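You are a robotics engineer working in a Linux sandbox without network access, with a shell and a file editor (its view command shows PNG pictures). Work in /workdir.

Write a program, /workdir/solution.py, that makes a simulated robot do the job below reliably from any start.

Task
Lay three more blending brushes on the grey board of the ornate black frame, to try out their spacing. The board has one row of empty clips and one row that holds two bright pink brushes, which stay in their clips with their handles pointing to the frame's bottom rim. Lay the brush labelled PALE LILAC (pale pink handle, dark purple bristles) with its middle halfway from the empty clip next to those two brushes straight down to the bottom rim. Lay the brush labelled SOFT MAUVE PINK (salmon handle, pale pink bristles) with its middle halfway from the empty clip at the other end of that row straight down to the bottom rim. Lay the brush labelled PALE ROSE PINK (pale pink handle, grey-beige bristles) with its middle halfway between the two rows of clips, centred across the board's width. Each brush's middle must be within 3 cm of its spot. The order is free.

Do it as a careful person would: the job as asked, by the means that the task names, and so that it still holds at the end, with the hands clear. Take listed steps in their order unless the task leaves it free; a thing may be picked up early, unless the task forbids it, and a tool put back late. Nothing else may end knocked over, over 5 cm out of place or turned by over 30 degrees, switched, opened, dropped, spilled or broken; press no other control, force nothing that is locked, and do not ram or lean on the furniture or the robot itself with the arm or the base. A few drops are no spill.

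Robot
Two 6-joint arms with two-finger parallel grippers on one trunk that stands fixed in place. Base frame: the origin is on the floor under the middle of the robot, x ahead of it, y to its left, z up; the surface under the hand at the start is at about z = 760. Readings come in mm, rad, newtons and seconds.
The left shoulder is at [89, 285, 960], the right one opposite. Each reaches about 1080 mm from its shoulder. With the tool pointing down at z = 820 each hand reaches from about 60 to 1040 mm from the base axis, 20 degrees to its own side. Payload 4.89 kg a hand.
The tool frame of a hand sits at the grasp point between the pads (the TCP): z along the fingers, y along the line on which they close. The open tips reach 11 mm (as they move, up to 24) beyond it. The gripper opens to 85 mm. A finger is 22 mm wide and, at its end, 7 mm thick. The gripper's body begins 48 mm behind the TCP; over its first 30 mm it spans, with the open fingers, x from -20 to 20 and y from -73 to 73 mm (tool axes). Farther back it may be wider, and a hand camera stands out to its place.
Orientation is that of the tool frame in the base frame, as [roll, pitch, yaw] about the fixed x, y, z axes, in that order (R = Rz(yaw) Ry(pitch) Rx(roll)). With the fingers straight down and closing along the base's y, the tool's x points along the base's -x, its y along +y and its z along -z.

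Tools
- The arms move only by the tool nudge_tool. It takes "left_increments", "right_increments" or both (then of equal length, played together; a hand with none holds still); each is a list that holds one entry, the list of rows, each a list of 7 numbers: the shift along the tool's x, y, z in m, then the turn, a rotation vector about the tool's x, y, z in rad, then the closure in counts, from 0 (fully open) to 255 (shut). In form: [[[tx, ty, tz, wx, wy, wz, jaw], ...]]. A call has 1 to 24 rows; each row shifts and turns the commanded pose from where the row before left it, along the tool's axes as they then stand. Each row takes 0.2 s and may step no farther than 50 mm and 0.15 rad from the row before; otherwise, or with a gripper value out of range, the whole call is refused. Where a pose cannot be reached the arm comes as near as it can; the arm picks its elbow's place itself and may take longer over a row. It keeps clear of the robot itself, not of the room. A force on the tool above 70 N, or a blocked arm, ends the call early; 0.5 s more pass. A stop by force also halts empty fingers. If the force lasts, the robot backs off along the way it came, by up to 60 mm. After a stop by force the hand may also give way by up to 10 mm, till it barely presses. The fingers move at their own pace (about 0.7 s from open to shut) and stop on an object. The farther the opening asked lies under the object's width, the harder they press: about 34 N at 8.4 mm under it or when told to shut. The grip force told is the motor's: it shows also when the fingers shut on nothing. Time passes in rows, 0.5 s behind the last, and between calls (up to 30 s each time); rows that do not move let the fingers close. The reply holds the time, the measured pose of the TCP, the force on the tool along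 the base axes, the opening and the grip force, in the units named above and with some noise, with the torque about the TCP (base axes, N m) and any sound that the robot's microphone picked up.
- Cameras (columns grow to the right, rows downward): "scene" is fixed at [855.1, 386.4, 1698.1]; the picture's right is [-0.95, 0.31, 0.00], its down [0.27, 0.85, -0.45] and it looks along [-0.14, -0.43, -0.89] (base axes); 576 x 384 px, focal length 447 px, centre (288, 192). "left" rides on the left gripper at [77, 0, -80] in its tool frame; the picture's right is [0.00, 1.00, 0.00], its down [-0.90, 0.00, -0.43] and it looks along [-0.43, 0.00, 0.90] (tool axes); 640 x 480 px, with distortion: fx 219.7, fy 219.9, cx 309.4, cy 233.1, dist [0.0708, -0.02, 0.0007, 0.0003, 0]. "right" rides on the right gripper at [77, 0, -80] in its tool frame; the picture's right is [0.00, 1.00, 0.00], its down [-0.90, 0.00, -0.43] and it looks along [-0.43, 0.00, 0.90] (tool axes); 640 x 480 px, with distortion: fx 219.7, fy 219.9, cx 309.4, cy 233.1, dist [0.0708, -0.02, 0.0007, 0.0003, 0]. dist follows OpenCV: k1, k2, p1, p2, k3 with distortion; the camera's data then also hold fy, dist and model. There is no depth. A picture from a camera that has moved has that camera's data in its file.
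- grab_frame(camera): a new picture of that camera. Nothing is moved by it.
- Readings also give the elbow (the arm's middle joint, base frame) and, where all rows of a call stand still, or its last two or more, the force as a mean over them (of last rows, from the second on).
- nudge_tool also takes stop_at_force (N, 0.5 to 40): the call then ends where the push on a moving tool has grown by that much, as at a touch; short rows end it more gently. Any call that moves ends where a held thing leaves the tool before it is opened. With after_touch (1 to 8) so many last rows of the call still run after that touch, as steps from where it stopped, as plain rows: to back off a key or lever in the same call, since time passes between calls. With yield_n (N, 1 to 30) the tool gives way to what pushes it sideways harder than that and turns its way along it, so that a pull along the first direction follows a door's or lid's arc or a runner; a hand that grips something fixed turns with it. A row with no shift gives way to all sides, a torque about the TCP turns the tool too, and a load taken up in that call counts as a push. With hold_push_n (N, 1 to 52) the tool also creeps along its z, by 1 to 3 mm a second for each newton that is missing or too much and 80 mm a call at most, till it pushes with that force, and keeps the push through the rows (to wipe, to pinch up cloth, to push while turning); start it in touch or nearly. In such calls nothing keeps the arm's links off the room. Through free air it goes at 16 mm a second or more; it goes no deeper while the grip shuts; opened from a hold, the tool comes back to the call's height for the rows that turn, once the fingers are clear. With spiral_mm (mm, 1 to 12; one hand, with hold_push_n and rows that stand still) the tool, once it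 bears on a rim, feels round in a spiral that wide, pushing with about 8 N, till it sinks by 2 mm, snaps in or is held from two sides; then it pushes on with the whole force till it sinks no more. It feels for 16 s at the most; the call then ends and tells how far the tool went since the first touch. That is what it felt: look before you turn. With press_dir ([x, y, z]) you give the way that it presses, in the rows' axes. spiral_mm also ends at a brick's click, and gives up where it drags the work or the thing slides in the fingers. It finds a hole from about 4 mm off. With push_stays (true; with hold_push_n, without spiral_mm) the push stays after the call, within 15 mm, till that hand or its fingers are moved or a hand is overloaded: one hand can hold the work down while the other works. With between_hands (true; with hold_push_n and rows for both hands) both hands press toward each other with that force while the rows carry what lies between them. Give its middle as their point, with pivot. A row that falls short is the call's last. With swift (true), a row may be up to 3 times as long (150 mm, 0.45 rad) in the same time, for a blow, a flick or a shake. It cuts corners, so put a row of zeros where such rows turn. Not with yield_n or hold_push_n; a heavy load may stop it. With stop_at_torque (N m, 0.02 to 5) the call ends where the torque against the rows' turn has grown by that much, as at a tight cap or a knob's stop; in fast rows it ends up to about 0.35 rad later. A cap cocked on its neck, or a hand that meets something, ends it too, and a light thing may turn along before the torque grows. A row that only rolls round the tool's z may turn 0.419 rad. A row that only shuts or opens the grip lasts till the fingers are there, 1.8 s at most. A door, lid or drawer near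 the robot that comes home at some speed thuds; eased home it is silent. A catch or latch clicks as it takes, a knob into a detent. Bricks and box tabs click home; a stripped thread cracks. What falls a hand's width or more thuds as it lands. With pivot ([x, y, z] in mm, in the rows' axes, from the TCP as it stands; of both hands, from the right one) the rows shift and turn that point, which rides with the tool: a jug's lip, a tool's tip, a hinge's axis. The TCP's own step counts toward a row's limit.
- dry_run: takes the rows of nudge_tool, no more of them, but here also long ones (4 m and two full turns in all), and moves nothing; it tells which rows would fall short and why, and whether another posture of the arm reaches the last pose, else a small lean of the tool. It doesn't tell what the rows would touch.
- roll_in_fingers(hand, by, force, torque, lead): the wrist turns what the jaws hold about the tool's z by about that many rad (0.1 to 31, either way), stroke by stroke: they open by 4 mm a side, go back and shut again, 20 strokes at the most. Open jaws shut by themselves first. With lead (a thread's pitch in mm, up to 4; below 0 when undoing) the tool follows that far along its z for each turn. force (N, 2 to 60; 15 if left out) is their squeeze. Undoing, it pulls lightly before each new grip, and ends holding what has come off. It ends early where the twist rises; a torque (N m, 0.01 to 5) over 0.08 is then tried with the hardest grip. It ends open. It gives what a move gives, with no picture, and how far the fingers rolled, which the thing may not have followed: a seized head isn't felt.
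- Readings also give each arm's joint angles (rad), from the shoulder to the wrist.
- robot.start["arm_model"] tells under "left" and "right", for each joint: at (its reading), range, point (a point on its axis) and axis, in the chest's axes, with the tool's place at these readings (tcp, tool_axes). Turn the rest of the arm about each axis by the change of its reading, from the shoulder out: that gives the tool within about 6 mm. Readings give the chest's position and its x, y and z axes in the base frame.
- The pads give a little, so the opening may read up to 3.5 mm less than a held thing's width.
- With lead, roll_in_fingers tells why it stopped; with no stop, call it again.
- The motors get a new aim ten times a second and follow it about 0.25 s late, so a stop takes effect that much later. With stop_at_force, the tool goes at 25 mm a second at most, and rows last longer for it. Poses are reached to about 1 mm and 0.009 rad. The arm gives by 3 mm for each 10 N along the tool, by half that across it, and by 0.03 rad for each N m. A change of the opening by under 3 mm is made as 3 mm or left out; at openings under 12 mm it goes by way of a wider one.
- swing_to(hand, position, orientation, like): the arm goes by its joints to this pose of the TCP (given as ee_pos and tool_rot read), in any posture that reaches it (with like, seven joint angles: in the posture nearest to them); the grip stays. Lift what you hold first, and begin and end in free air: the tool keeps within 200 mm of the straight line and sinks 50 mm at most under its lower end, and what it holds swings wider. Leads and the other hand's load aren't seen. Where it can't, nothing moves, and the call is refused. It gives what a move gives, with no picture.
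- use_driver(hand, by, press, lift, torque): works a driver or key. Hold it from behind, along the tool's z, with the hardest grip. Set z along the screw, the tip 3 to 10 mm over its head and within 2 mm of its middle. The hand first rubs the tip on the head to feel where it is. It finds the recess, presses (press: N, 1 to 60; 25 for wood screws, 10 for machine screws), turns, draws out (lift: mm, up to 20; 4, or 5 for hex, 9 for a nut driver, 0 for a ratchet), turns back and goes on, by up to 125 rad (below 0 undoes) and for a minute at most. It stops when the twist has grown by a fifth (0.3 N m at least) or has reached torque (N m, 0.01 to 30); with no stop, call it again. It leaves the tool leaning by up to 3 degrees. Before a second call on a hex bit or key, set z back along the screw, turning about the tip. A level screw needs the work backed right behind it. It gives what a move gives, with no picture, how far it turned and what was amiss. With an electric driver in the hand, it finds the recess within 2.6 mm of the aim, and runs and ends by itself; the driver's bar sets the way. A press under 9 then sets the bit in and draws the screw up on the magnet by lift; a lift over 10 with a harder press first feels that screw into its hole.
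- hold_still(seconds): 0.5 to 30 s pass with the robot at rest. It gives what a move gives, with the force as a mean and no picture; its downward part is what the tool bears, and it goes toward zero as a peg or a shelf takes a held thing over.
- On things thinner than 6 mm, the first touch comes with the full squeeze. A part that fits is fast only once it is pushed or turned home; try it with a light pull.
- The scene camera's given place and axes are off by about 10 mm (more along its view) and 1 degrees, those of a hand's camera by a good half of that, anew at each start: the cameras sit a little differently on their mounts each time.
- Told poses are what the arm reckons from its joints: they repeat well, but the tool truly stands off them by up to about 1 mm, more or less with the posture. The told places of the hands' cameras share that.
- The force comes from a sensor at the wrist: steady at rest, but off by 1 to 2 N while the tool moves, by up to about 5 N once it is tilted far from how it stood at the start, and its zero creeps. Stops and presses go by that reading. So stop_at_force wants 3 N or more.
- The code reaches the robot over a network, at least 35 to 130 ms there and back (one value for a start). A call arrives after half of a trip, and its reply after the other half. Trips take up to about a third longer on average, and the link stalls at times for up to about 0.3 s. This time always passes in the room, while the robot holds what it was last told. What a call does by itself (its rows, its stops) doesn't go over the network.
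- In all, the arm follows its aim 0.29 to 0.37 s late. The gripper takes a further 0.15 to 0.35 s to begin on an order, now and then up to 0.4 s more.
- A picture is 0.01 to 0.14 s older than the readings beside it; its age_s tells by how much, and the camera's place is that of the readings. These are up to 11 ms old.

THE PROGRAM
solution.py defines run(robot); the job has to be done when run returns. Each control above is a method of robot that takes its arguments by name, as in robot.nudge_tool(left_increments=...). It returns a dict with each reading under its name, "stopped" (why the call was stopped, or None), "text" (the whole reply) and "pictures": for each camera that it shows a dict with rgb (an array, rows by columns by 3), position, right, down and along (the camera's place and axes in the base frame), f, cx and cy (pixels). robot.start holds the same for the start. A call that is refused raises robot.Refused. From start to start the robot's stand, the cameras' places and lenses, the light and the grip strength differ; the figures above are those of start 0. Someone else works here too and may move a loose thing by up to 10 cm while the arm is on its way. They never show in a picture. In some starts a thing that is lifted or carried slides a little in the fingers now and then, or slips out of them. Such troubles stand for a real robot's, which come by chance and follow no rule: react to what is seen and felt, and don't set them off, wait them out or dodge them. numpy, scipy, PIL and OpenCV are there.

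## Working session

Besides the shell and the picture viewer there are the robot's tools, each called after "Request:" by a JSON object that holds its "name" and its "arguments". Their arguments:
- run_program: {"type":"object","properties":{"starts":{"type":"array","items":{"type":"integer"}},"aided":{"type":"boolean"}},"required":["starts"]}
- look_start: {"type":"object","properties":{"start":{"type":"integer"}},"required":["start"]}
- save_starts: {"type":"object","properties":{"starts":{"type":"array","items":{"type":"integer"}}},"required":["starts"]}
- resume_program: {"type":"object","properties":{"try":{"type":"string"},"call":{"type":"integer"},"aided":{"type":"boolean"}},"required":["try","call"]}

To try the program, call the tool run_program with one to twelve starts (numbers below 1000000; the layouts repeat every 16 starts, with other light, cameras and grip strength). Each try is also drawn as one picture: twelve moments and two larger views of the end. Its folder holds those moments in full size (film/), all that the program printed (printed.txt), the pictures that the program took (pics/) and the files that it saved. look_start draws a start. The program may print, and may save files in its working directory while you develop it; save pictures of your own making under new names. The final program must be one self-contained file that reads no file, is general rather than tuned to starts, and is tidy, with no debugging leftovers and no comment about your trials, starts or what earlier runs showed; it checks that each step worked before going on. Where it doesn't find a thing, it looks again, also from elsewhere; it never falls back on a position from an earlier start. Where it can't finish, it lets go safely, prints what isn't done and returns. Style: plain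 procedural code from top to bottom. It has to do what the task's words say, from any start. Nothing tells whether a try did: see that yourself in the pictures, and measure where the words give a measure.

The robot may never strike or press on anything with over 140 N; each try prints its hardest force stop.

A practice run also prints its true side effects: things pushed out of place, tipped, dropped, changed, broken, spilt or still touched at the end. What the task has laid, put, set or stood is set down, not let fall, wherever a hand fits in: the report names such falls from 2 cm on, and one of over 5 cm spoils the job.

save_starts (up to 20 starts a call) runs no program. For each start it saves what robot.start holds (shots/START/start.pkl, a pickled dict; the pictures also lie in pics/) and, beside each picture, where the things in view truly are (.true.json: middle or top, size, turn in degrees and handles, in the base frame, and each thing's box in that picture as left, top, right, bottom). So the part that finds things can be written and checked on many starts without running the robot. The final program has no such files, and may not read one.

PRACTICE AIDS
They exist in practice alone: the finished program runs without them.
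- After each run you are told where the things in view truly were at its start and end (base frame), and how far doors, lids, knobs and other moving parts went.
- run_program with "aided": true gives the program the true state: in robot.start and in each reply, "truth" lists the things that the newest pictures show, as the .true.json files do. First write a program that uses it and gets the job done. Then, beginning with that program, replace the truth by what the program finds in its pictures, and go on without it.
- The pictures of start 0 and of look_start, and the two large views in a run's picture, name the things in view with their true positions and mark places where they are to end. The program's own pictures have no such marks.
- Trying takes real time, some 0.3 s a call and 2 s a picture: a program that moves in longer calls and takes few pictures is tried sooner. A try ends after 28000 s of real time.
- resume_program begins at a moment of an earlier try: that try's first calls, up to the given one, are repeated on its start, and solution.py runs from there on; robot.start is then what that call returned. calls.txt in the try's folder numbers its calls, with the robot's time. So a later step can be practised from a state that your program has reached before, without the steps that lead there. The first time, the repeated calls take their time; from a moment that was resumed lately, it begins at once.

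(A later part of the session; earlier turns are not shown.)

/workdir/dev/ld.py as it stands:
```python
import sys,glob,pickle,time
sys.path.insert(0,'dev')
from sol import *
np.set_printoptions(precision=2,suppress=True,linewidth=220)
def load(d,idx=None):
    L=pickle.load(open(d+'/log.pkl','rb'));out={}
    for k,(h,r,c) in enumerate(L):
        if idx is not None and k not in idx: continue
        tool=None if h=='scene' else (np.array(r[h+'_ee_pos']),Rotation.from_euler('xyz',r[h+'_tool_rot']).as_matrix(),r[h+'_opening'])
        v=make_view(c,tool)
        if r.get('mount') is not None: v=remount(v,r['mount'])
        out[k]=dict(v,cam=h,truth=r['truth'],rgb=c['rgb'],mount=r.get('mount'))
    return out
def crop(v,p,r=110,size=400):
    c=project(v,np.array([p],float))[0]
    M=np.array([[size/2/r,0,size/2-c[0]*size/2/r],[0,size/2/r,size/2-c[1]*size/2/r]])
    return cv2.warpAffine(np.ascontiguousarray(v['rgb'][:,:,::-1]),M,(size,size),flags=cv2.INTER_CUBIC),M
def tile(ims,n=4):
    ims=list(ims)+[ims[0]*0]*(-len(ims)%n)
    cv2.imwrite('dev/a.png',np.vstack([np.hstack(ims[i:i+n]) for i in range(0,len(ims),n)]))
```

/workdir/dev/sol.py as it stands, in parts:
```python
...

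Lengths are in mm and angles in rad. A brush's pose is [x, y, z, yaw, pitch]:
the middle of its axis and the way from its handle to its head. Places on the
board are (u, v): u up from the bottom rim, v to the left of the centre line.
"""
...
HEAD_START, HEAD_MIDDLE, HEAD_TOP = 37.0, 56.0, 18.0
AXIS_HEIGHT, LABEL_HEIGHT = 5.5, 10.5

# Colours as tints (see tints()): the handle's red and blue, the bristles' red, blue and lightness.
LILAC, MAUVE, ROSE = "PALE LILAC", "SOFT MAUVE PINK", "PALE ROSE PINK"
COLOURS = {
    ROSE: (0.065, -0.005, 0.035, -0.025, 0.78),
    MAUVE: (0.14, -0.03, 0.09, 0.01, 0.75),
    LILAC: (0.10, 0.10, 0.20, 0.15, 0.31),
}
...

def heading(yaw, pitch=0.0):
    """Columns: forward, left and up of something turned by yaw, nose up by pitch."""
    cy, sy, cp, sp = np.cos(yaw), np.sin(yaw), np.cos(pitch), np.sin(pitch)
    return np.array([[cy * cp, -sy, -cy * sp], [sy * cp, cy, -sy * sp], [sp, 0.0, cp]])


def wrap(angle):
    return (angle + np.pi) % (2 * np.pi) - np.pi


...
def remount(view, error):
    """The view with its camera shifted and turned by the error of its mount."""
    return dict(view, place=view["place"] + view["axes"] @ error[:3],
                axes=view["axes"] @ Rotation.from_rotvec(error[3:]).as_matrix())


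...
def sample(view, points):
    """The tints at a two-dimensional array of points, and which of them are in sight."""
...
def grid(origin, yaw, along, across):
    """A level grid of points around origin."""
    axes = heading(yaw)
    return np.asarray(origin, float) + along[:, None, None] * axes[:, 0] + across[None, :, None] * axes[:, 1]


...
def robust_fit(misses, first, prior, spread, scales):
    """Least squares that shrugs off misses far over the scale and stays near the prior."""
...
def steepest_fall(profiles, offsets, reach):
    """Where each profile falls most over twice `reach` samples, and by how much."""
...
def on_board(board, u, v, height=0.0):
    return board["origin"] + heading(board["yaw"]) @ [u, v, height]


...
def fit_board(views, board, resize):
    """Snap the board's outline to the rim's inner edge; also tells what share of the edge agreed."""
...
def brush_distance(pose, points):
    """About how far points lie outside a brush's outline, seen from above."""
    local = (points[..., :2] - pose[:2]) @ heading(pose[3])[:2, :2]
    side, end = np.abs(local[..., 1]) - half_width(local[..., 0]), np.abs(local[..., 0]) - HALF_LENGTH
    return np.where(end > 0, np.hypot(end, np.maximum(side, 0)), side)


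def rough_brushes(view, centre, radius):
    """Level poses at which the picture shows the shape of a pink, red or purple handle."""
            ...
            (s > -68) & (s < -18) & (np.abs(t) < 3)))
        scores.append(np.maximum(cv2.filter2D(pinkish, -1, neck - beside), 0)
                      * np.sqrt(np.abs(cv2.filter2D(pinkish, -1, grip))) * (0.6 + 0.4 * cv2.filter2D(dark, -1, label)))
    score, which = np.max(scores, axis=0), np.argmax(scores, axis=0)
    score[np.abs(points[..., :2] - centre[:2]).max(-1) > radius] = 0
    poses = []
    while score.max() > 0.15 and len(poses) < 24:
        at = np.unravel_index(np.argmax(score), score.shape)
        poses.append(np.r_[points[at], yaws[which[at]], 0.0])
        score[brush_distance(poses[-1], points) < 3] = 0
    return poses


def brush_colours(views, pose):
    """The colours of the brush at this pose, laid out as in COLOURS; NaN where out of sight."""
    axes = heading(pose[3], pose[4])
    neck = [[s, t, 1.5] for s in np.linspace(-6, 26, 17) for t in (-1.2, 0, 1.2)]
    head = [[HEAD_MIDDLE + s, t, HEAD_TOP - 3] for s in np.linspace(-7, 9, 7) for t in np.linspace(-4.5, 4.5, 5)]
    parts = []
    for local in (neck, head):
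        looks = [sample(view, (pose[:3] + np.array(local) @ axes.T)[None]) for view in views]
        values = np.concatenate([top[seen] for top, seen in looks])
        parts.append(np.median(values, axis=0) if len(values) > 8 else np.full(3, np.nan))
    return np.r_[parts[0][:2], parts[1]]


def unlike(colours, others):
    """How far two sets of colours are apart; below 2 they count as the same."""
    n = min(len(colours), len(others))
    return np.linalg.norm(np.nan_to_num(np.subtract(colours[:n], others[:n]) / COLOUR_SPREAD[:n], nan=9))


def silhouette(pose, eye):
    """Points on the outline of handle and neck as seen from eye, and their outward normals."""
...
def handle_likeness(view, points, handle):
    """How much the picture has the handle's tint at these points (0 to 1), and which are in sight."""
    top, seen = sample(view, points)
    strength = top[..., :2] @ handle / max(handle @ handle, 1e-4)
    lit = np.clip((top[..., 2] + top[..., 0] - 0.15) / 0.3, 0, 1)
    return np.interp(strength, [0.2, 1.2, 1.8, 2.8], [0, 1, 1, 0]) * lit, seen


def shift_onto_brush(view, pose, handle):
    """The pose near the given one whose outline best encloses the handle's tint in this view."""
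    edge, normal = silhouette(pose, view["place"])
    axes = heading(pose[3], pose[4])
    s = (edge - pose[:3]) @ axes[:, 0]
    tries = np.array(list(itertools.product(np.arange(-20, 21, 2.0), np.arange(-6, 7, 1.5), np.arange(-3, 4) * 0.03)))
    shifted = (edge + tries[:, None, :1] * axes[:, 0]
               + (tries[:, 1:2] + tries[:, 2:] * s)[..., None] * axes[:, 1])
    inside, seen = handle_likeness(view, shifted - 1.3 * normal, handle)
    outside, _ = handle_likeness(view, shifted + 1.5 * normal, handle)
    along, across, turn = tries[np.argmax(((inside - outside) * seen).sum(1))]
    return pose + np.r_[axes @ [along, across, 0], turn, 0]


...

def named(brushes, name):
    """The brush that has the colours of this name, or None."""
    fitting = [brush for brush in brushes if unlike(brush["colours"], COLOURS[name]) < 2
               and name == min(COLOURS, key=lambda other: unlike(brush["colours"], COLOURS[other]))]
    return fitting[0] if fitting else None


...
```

View /workdir/dev/a.png

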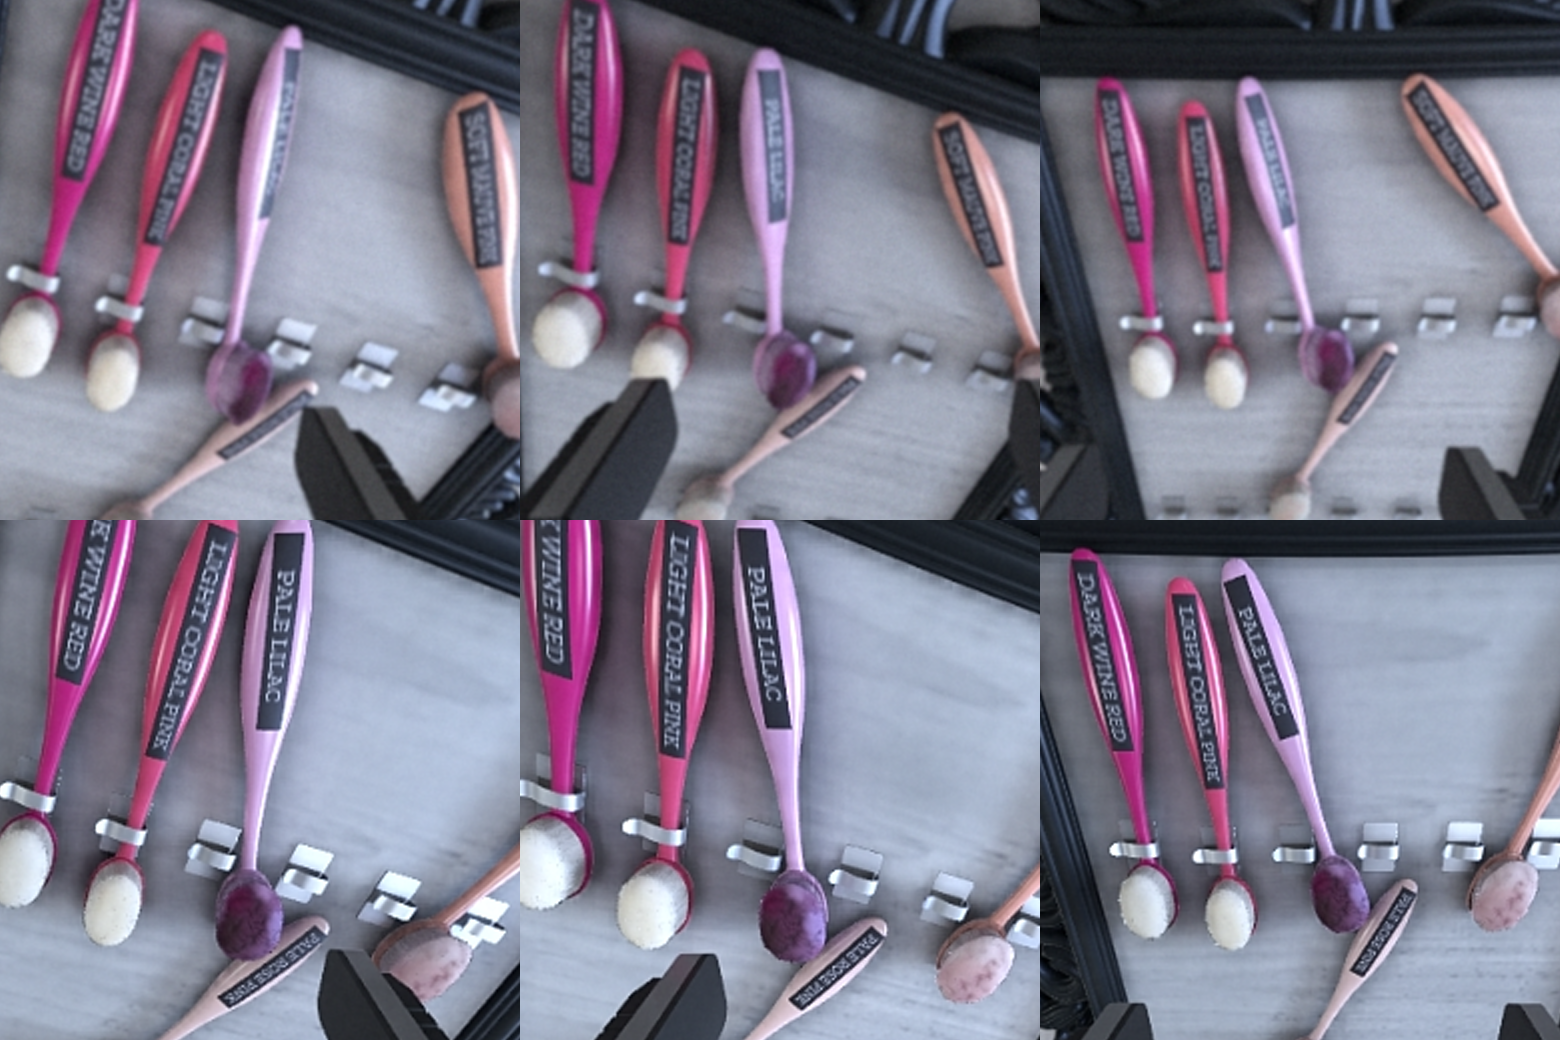

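```bash
cd /workdir && python3 - <<'E'
import re
s=open('dev/p1.py').read()
def rep(a,b,n=1):
    global s
    assert s.count(a)>=1,a
    s=s.replace(a,b) if n==0 else s.replace(a,b,n)
rep('''A brush's pose is [x, y, z, yaw, pitch]:
the middle of its axis and the way from its handle to its head. Places on the
board are (u, v): u up from the bottom rim, v to the left of the centre line.''',
'''A brush's pose is [x, y, z, yaw, pitch, roll]:
the middle of its axis, the way from its handle to its head, and how far it has
rolled from lying bristles up. Places on the board are (u, v): u up from the
bottom rim, v to the left of the centre line.''')
rep('''AXIS_HEIGHT, LABEL_HEIGHT = 5.5, 10.5
''','''AXIS_HEIGHT, LABEL_HEIGHT = 5.5, 10.5
ROLLS = np.radians([0, 47, -47, 90])

# How far a fit may change a brush's pose: along, across, up, yaw and pitch.
LEEWAY_FREE = np.array([8, 3, 10, 0.045, 0.17])
LEEWAY_LEVEL = np.array([8, 3, 0.1, 0.045, 0.002])
LEEWAY_HELD = np.array([8, 0.4, 0.3, 0.008, 0.02])
''')
rep('''def heading(yaw, pitch=0.0):
    """Columns: forward, left and up of something turned by yaw, nose up by pitch."""
    cy, sy, cp, sp = np.cos(yaw), np.sin(yaw), np.cos(pitch), np.sin(pitch)
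    return np.array([[cy * cp, -sy, -cy * sp], [sy * cp, cy, -sy * sp], [sp, 0.0, cp]])
''','''def heading(yaw, pitch=0.0, roll=0.0):
    """Columns: forward, left and up of something turned by yaw, nose up by pitch, left side up by roll."""
    return Rotation.from_euler("ZYX", [yaw, -pitch, roll]).as_matrix()
''')
rep("poses.append(np.r_[points[at], yaws[which[at]], 0.0])","poses.append(np.r_[points[at], yaws[which[at]], 0, 0])")
a=s.index('def brush_colours'); b=s.index('def unlike')
s=s[:a]+'''def tints_on_brush(views, pose, along, across, height):
    """What the views show on a patch of the brush at this pose; NaN if it is out of sight."""
    patch = pose[:3] + grid([0, 0, height], 0.0, along, across) @ heading(*pose[3:]).T
    values = np.concatenate([top[seen] for top, seen in (sample(view, patch) for view in views)])
    return values if len(values) > 8 else np.full((1, 3), np.nan)


def brush_colours(views, pose):
    """The colours of the brush at this pose, laid out as in COLOURS."""
    neck = tints_on_brush(views, pose, np.linspace(-6, 26, 17), np.linspace(-1.2, 1.2, 3), 1.5 * np.cos(pose[5]))
    head = tints_on_brush(views, pose, HEAD_MIDDLE + np.linspace(-7, 9, 7), np.linspace(-4.5, 4.5, 5), HEAD_TOP - 3)
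    return np.r_[np.median(neck, axis=0)[:2], np.median(head, axis=0)]


def right_way_round(views, pose):
    """A handle's outline is the same from both faces: its dark label, or else its bristles, tell them apart."""
    turned = np.r_[pose[:5], wrap(pose[5] + np.pi)]
    if np.cos(pose[5]) > 0.3:
        label = tints_on_brush(views, pose, np.linspace(-58, -24, 30), np.linspace(-3, 3, 5), LABEL_HEIGHT - AXIS_HEIGHT)
        face_up = (label[:, 0] < brush_colours(views, pose)[0] / 2).mean() > 0.3
    else:
        face_up = np.linalg.norm(brush_colours(views, pose)[2:4]) > np.linalg.norm(brush_colours(views, turned)[2:4])
    return pose if face_up else turned


'''+s[b:]
rep('''    axes = heading(pose[3], pose[4])
    eye = (eye - pose[:3]) @ axes''','''    axes = heading(*pose[3:])
    eye = (eye - pose[:3]) @ axes''')
a=s.index('def shift_onto_brush'); b=s.index('def named')
s=s[:a]+'''def shifted(pose, change):
    """The pose changed along, across and above its axis, in yaw and in pitch."""
    return pose + np.r_[heading(pose[3], pose[4]) @ change[:3], change[3:], 0]


def shift_onto_brush(view, pose, handle, leeway):
    """The change of the pose with which its outline best encloses the handle's tint in this view."""
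    edge, normal = silhouette(pose, view["place"])
    axes = heading(pose[3], pose[4])
    s = (edge - pose[:3]) @ axes[:, 0]
    tries = leeway * list(itertools.product(np.linspace(-2.5, 2.5, 21), np.linspace(-2, 2, 9), [0],
                                            np.linspace(-2, 2, 7), [0]))
    moved = edge + tries[:, None, :1] * axes[:, 0] + (tries[:, 1:2] + tries[:, 3:4] * s)[..., None] * axes[:, 1]
    inside, seen = handle_likeness(view, moved - 1.3 * normal, handle)
    outside, _ = handle_likeness(view, moved + 1.5 * normal, handle)
    return tries[np.argmax(((inside - outside) * seen).sum(1))]


def fit_brush(views, pose, handle, leeway):
    """Snap a pose to the handle's edges; also tells the share of the outline that agrees, in the worst view."""
    handle = np.asarray(handle[:2], float)
    change = np.mean([shift_onto_brush(view, pose, handle, leeway) for view in views], axis=0)
    share = 0.0
    for span in (5.0, 3.0, 2.4):
        offsets = np.arange(-span, span + 0.1, 0.2)
        edges, in_sight = [], []
        for view in views:
            edge, normal = silhouette(shifted(pose, change), view["place"])
            alike, seen = handle_likeness(view, edge[:, None] + offsets[:, None] * normal[:, None], handle)
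            shift, fall = steepest_fall(alike, offsets, 5)
            keep = seen.all(1) & (fall > 0.15)
            if keep.sum() < 8:
                return pose, 0.0
            edges.append((view["place"], keep, (edge + shift[:, None] * normal)[keep], normal[keep]))
            in_sight.append(max(seen.all(1).sum(), 30))

        def misses(x):
            return [((silhouette(shifted(pose, x), eye)[0][keep] - goal) * normal).sum(1)
                    for eye, keep, goal, normal in edges]

        change = robust_fit(lambda x: np.concatenate(misses(x)), change, np.zeros(5), leeway, (span / 3,))
        share = min((np.abs(miss) < 0.8).sum() / count for miss, count in zip(misses(change), in_sight))
    return shifted(pose, change), share


def find_brushes(views, centre, radius, loose=None):
    """Pose and colours of the brushes around centre that all the views agree on, the clearest first.

    They are taken to lie bristles up, except those with a handle of the colours `loose`."""
    leeway = LEEWAY_FREE if len(views) > 1 else LEEWAY_LEVEL
    found = []
    for rough in rough_brushes(views[0], centre, radius):
        handle = brush_colours(views[:1], rough)[:2]
        may_roll = loose is not None and unlike(handle, loose) < 1.5
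        for roll in ROLLS if may_roll else ROLLS[:int(handle[0] > 0.03)]:
            pose, share = fit_brush(views, np.r_[rough[:5], roll], handle, leeway)
            if share > 0.45:
                found.append((share + 0.08 * (roll == 0), right_way_round(views, pose) if may_roll else pose))
    brushes = []
    for _, pose in sorted(found, key=lambda item: -item[0]):
        axis = pose[:3] + np.outer(np.linspace(-60, 30, 10), heading(pose[3])[:, 0])
        if all((brush_distance(brush["pose"], axis) < 0).mean() < 0.5 for brush in brushes):
            brushes.append({"pose": pose, "colours": brush_colours(views, pose)})
    return brushes


'''+s[b:]
open('dev/p1.py','w').write(s)
E
cp dev/p1.py dev/sol.py
cat > dev/q.py <<'E'
from ld import *
import sol
fb=sol.fit_brush
def spy(v,p,h,l):
    r=fb(v,p,h,l)
    if np.linalg.norm(r[0][:2]-C[:2])<25 and r[1]>0.3: S.append('%d:%.2f'%(np.degrees(p[5]),r[1]))
    return r
sol.fit_brush=spy
for s,k,name,pairs in ((18,2,ROSE,[(8,7),(13,),(15,14),(20,19),(21,),(23,22),(26,25),(27,)]),(20,0,LILAC,[(35,34),(40,39)]),(19,0,LILAC,[(35,34),(40,39)]),(20,4,MAUVE,[(26,25)]),(14,2,ROSE,[(19,18),(8,7)])):
  V=load('runs/006_start%d'%s,[i for p in pairs for i in p])
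  for p in pairs:
    T=V[p[0]]['truth'][k]; C=np.array(T['centre'],float); C[2]=765.5 if C[2]<776 else 774.5; S=[];t=time.time()
    B=find_brushes([V[i] for i in p],C,115,COLOURS[name])
    B=[b for b in B if np.linalg.norm(b['pose'][:2]-C[:2])<25]
    print(s,p,T['centre'],T['yaw'],T['tilt'],S,round(time.time()-t,1))
    for b in B: q=b['pose'];print('     ',(q[:3]+6.5*heading(*q[3:])[:,2]).round(1),np.degrees(q[3:]).round(),b['colours'])
E
python3 dev/q.py
```

```text
18 (8, 7) [816.0, 176.0, 772.0] -11.0 0 ['0:0.87', '47:0.73', '-47:0.75', '90:0.71'] 4.3
      [814.9 175.8 772.6] [-11.   1.   0.] [ 0.07 -0.01  0.04 -0.03  0.76]
18 (13,) [835.0, 160.0, 768.0] 6.0 133 ['0:0.58', '47:0.62', '-47:0.96', '90:0.97'] 2.3
      [836.5 150.1 765.5] [ 8.  0. 90.] [ 0.08 -0.03  0.02 -0.02  0.55]
18 (15, 14) [835.0, 160.0, 768.0] 6.0 133 ['0:0.62', '47:0.78', '-47:0.65', '90:0.64'] 4.9
      [835.3 160.1 767. ] [   6.    5. -133.] [ 0.08 -0.02  0.02 -0.01  1.02]
18 (20, 19) [939.0, -56.0, 780.0] -23.0 91 ['0:0.43', '47:0.45', '-47:0.48', '90:0.91'] 2.5
      [941.6 -57.8 779.9] [-21.   2. -90.] [ 0.06 -0.01  0.01 -0.01  1.01]
18 (21,) [939.0, -56.0, 780.0] -23.0 91 ['0:0.49', '47:0.74', '-47:0.94', '90:0.99'] 1.9
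      [944.2 -57.9 774.5] [-21.  -0. -90.] [ 0.05 -0.    0.01 -0.01  0.95]
18 (23, 22) [939.0, -56.0, 780.0] -23.0 91 ['0:0.47', '47:0.49', '-47:0.47', '90:0.94'] 3.2
      [940.5 -57.3 781.2] [-22.   1. -90.] [ 0.06 -0.01  0.01 -0.    0.97]
18 (26, 25) [939.0, -56.0, 780.0] -23.0 91 ['0:0.45', '47:0.51', '-47:0.44', '90:0.91'] 2.9
      [935.7 -69.5 780.9] [-22.   1.  90.] [ 0.06 -0.01  0.01 -0.    0.6 ]
18 (27,) [939.0, -56.0, 780.0] -23.0 91 ['0:0.52', '47:0.70', '-47:1.00', '90:1.00'] 1.7
      [937.9 -65.8 770.1] [-21.  -0. 133.] [ 0.05 -0.01  0.01  0.    0.52]
20 (35, 34) [825.0, -229.0, 772.0] 9.0 0 ['0:0.88', '47:0.57', '-47:0.62', '90:0.45'] 4.3
      [ 825.3 -229.   772.4] [ 9. -1.  0.] [0.11 0.1  0.2  0.15 0.29]
20 (40, 39) [868.0, -29.0, 782.0] 14.0 43 ['0:0.70', '47:0.66', '-47:0.60', '90:0.69'] 2.4
      [869.1 -32.9 784.7] [14. -1.  0.] [0.1  0.08 0.11 0.08 0.52]
19 (35, 34) [775.0, -229.0, 772.0] 9.0 0 ['0:0.79', '47:0.57', '-47:0.57', '90:0.62'] 3.8
      [ 775.  -228.8  770.4] [ 9. -2.  0.] [0.11 0.1  0.2  0.15 0.3 ]
19 (40, 39) [821.0, -32.0, 781.0] 17.0 0 ['0:0.69', '47:0.71', '-47:0.61', '90:0.57'] 2.5
      [820.2 -32.  781.2] [17. -1.  0.] [0.12 0.08 0.21 0.14 0.31]
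20 (26, 25) [852.0, 63.0, 781.0] 44.0 13 ['0:0.96', '47:0.43', '-47:0.71', '90:0.73'] 1.8
      [851.1  63.6 784.4] [44. -1.  0.] [ 0.15 -0.04  0.1   0.    0.75]
14 (19, 18) [937.0, -60.0, 781.0] -28.0 3 ['0:0.99', '47:0.71', '-47:0.69', '90:0.70'] 3.6
      [936.6 -60.  786.3] [-28.  -0.   0.] [ 0.06 -0.02  0.04 -0.03  0.91]
14 (8, 7) [816.0, 176.0, 772.0] -11.0 0 ['0:0.91', '47:0.71', '-47:0.65', '90:0.69'] 4.2
      [816.1 176.  777.1] [-11.   0.   0.] [ 0.06 -0.01  0.04 -0.02  0.78]
```

```bash
cd /workdir && cat > dev/q.py <<'E'
from ld import *
import re
np.set_printoptions(precision=1)
R={}
for s in range(13,21):
  d='runs/006_start%d'%s; lines=open(d+'/txt.txt').read().split('\n'); pics=[];todo=[]
  for l in lines:
    if 'PIC' in l: pics.append(int(l.split()[1]))
    if 'measure_brush' in l: todo.append((pics[-2:], [n for n in COLOURS if n in l][0]))
  V=load(d,[i for p,_ in todo for i in p])
  for p,name in todo:
    T=V[p[0]]['truth'][{LILAC:0,ROSE:2,MAUVE:4}[name]]
    if T['tilt']>4: continue
    pose=np.r_[T['centre'],np.radians(T['yaw']),0,0]-[0,0,6.3,0,0,0]; vs=[V[i] for i in p]; h=brush_colours(vs,pose)[:2]
    q,sh=fit_brush(vs,pose,h,np.array([2,2,10,.02,.001]))
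    for v in vs:
      e,n=silhouette(q,v['place']); off=np.arange(-3,3.1,.2)
      a,seen=handle_likeness(v,e[:,None]+off[:,None]*n[:,None],h); shf,fall=steepest_fall(a,off,5)
      side=np.sign((v['place']-q[:3])@heading(q[3])[:,1]); m=34
      near,far=(shf[:m],shf[m:2*m]) if side>0 else (shf[m:2*m],shf[:m])
      R.setdefault((name,T['centre'][2]>776),[]).append(np.r_[near[::2],far[::2],shf[2*m:].mean(),sh,q[:3]-pose[:3]])
print(np.arange(-68.0,34,6))
for k,v in R.items():
  m=np.median(v,0); print(k,len(v),m[34:]);print('  near',m[:17]);print('  far ',m[17:34])
E
python3 dev/q.py
```

```text
[-68. -62. -56. -50. -44. -38. -32. -26. -20. -14.  -8.  -2.   4.  10.  16.  22.  28.]
('PALE ROSE PINK', False) 22 [ 0.   0.9 -0.2 -0.   1.1]
  near [ 0.2  0.2  0.4  0.3  0.1  0.2  0.2  0.2  0.   0.  -0.1  0.  -0.2 -0.2 -0.2 -0.2 -0.2]
  far  [-0.9  0.4  0.4  0.2  0.1  0.2  0.2  0.2  0.1  0.1  0.   0.   0.  -0.2 -0.2 -0.2  0. ]
('PALE ROSE PINK', True) 12 [ 0.   1.  -0.  -0.6  3.2]
  near [ 0.1  0.   0.   0.  -0.2 -0.2 -0.2 -0.2 -0.3 -0.3 -0.2 -0.1 -0.2 -0.1 -0.1  0.   0.1]
  far  [ 0.   0.2  0.  -0.2 -0.2 -0.2 -0.2 -0.3 -0.1 -0.2 -0.3 -0.2 -0.1  0.  -0.1 -0.2  0.1]
('SOFT MAUVE PINK', False) 18 [ 0.   1.  -0.6 -0.1  2.5]
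  near [-0.1 -0.2  0.   0.   0.   0.   0.   0.1  0.   0.  -0.2 -0.2 -0.2 -0.2 -0.2 -0.2  0. ]
  far  [ 0.5  0.   0.   0.   0.   0.   0.2  0.2  0.2  0.7 -0.2 -0.2 -0.2 -0.5 -0.4 -0.4 -0.2]
('SOFT MAUVE PINK', True) 14 [ 0.   1.  -1.3  0.5  1.2]
  near [ 0.4  0.   0.1  0.   0.   0.  -0.2 -0.1  0.   0.  -0.2 -0.2 -0.2 -0.2 -0.2 -0.2  0. ]
  far  [ 0.8  0.2  0.1  0.  -0.2 -0.2 -0.2 -0.2 -0.1  0.  -0.3 -0.1 -0.1 -0.2 -0.2 -0.2  0. ]
('PALE LILAC', False) 16 [-0.   0.8 -0.5  0.1 -1.1]
  near [-0.2 -0.4  0.2  0.3  0.4  0.6  0.1  0.4  0.2  0.1  0.1  0.3  0.3  0.4  0.3  0.2  0.4]
  far  [ 0.6  0.4  0.8  1.1  1.3  1.8  0.4  0.8  0.8  0.4  0.   0.  -0.6  0.1  0.1  0.1  0.2]
('PALE LILAC', True) 14 [ 0.   0.7 -0.5 -0.  -1. ]
  near [ 0.  -0.2  0.2  0.2  0.2  0.3  0.3  0.3  0.2  0.1  0.1 -0.2 -0.2 -0.4 -0.4 -0.4 -0.1]
  far  [ 0.6  0.4  0.3  0.7  0.6  0.7  0.8  0.8  0.6 -1.1 -1.  -0.7 -0.6 -0.6 -0.7 -0.6 -0.6]
```

```bash
cd /workdir && python3 - <<'E'
s=open('dev/p1.py').read()
a='''        face_up = np.linalg.norm(brush_colours(views, pose)[2:4]) > np.linalg.norm(brush_colours(views, turned)[2:4])
'''
b='''        face_up = (brush_colours(views, pose) - brush_colours(views, turned)) @ [0, 0, 10, 0, 1] > 0
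'''
assert a in s; s=s.replace(a,b)
a="share = min((np.abs(miss) < 0.8).sum()"; assert a in s; s=s.replace(a,"share = min((np.abs(miss) < 1).sum()")
open('dev/p1.py','w').write(s)
E
cp dev/p1.py dev/sol.py
cat > dev/q.py <<'E'
from ld import *
import sol
np.set_printoptions(precision=1)
rf=sol.robust_fit
def spy(m,f,p,sp,sc):
    if len(sp)==6 and sp[0]==30: sp=sp.copy(); sp[2]=10
    return rf(m,f,p,sp,sc)
for s in range(13,21):
  d='runs/006_start%d'%s; lines=open(d+'/txt.txt').read().split('\n'); pics=[];sv=[];cl={}
  J=pickle.load(open(d+'/job.pkl','rb'))
  for l in lines:
    if 'PIC' in l: pics.append(int(l.split()[1]))
    if 'mount_error' in l: sv.append(pics[-5:])
    if 'measure_brush' in l: cl.setdefault(len(sv)-1,pics[-2:])
  for k,h in enumerate(('left','right')):
    V=load(d,sv[k]+cl[k]); S=[remount(V[i],J['mount'][h]) for i in sv[k]]
    T=V[cl[k][0]]['truth'][2 if k==0 else 0]
    ref=[b['pose'][2]-765.5 for b in find_brushes([V[i] for i in cl[k]],np.r_[T['centre'][:2],765.5],115)]
    sol.robust_fit=spy; b,sh=fit_board(S,J['board'],True); b2,_=fit_board(S[2:],J['board'],True); sol.robust_fit=rf
    out=[]
    for c in ((2,4),(2,3,4),(0,2,3,4)):
      for p in J['layout']['pink']:
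        q=np.r_[on_board(J['board'],*p[:3]),p[3],0,0]; r=fit_brush([S[i] for i in c],q,brush_colours(S[2:3],q),LEEWAY_FREE); out.append(r[0][2]-774.5)
    side=[x['pose'][2]-765.5 for x in find_brushes(S[:2],on_board(J['board'],60,250*(1-2*k),-3.5),115)]
    print(s,h,'ref %.1f'%np.median(ref),np.array(ref),'board %.1f %.1f'%(b['origin'][2]-769,b2['origin'][2]-769),'pink',np.array(out),'side',np.array(side))
E
python3 dev/q.py
```

```text
13 left ref -2.5 [-2.7 -2.5 -2.1] board 0.0 0.0 pink [-0.  0. -0.  0. -0.  0.] side [1.3 2.9]
13 right ref -1.2 [-0.9 -0.6 -1.5 -4. ] board 0.0 0.0 pink [-0.2 -0.6 -0.3 -0.8  0.3 -0.1] side [2.1 2.1]
14 left ref 4.9 [4.9 4.5 5.1] board 0.0 0.0 pink [-0.  0. -0.  0. -0.  0.] side [-2.2  7.9]
14 right ref 0.4 [ 0.7  0.6 -2.   0.2] board 0.0 0.0 pink [1.1 1.3 0.8 1.  0.7 0.8] side [-1.3  4.3 -2.7]
15 left ref 1.2 [1.2 1.1 1.3] board 0.0 0.0 pink [ 0. -0.  0. -0.  0. -0.] side [-0.5  2.2 12.5]
15 right ref 0.7 [ 0.8  1.1 -1.6  0.2  1.5  0.7  0.5] board 0.0 0.0 pink [-0.3 -0.6 -0.3 -0.4  0.3  0.2] side [-1.]
16 left ref 2.4 [ 2.3  2.7  2.4 -0.3  2.9] board 0.0 0.0 pink [-0.  0. -0.  0. -0.  0.] side [3.7 5.9]
16 right ref -1.3 [-0.1 -0.2 -0.4 -2.3 -5.3 -2.6] board 0.0 0.0 pink [-0.   0.   0.1  0.5  0.1  0.3] side [ 0.   1.8 -6.5]
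17 left ref -0.6 [-1.  -1.1  0.1 -0.1] board 0.0 0.0 pink [-0.  0. -0.  0. -0.  0.] side [-3.8 -1.1]
17 right ref -1.3 [-1.3 -1.7 -3.  -1.3 -0.3  1.6] board 0.0 0.0 pink [1.1 1.9 1.3 2.3 1.6 2. ] side [-1.1  1.4]
18 left ref 0.4 [ 0.4  0.4  0.6 -2.4] board 0.0 0.0 pink [ 0. -0.  0. -0.  0. -0.] side [1.5 1.4]
18 right ref 0.5 [ 0.9  0.8  0.3 -2.7] board 0.0 0.0 pink [0.3 0.2 0.1 0.3 0.1 0. ] side [-2.  -0.3  2.5]
19 left ref 0.6 [0.4 1.1 0.6] board 0.0 0.0 pink [ 0. -0.  0. -0.  0. -0.] side [-0.1 -2. ]
19 right ref -0.1 [-0.3  0.  -1.6 -0.5  1.   0.3] board 0.0 0.0 pink [0.9 0.8 0.9 0.8 0.2 0.1] side [-2.8  4.6  1.2]
20 left ref 3.2 [3.1 2.8 3.3 3.4] board 0.0 0.0 pink [-0. -0. -0. -0. -0. -0.] side [7.2]
20 right ref 1.4 [ 1.7  0.4  2.   1.1 -0.9  2.2] board 0.0 0.0 pink [1.2 0.6 0.8 0.6 0.4 0.1] side [ 1.1  0.7 -2.5]
```

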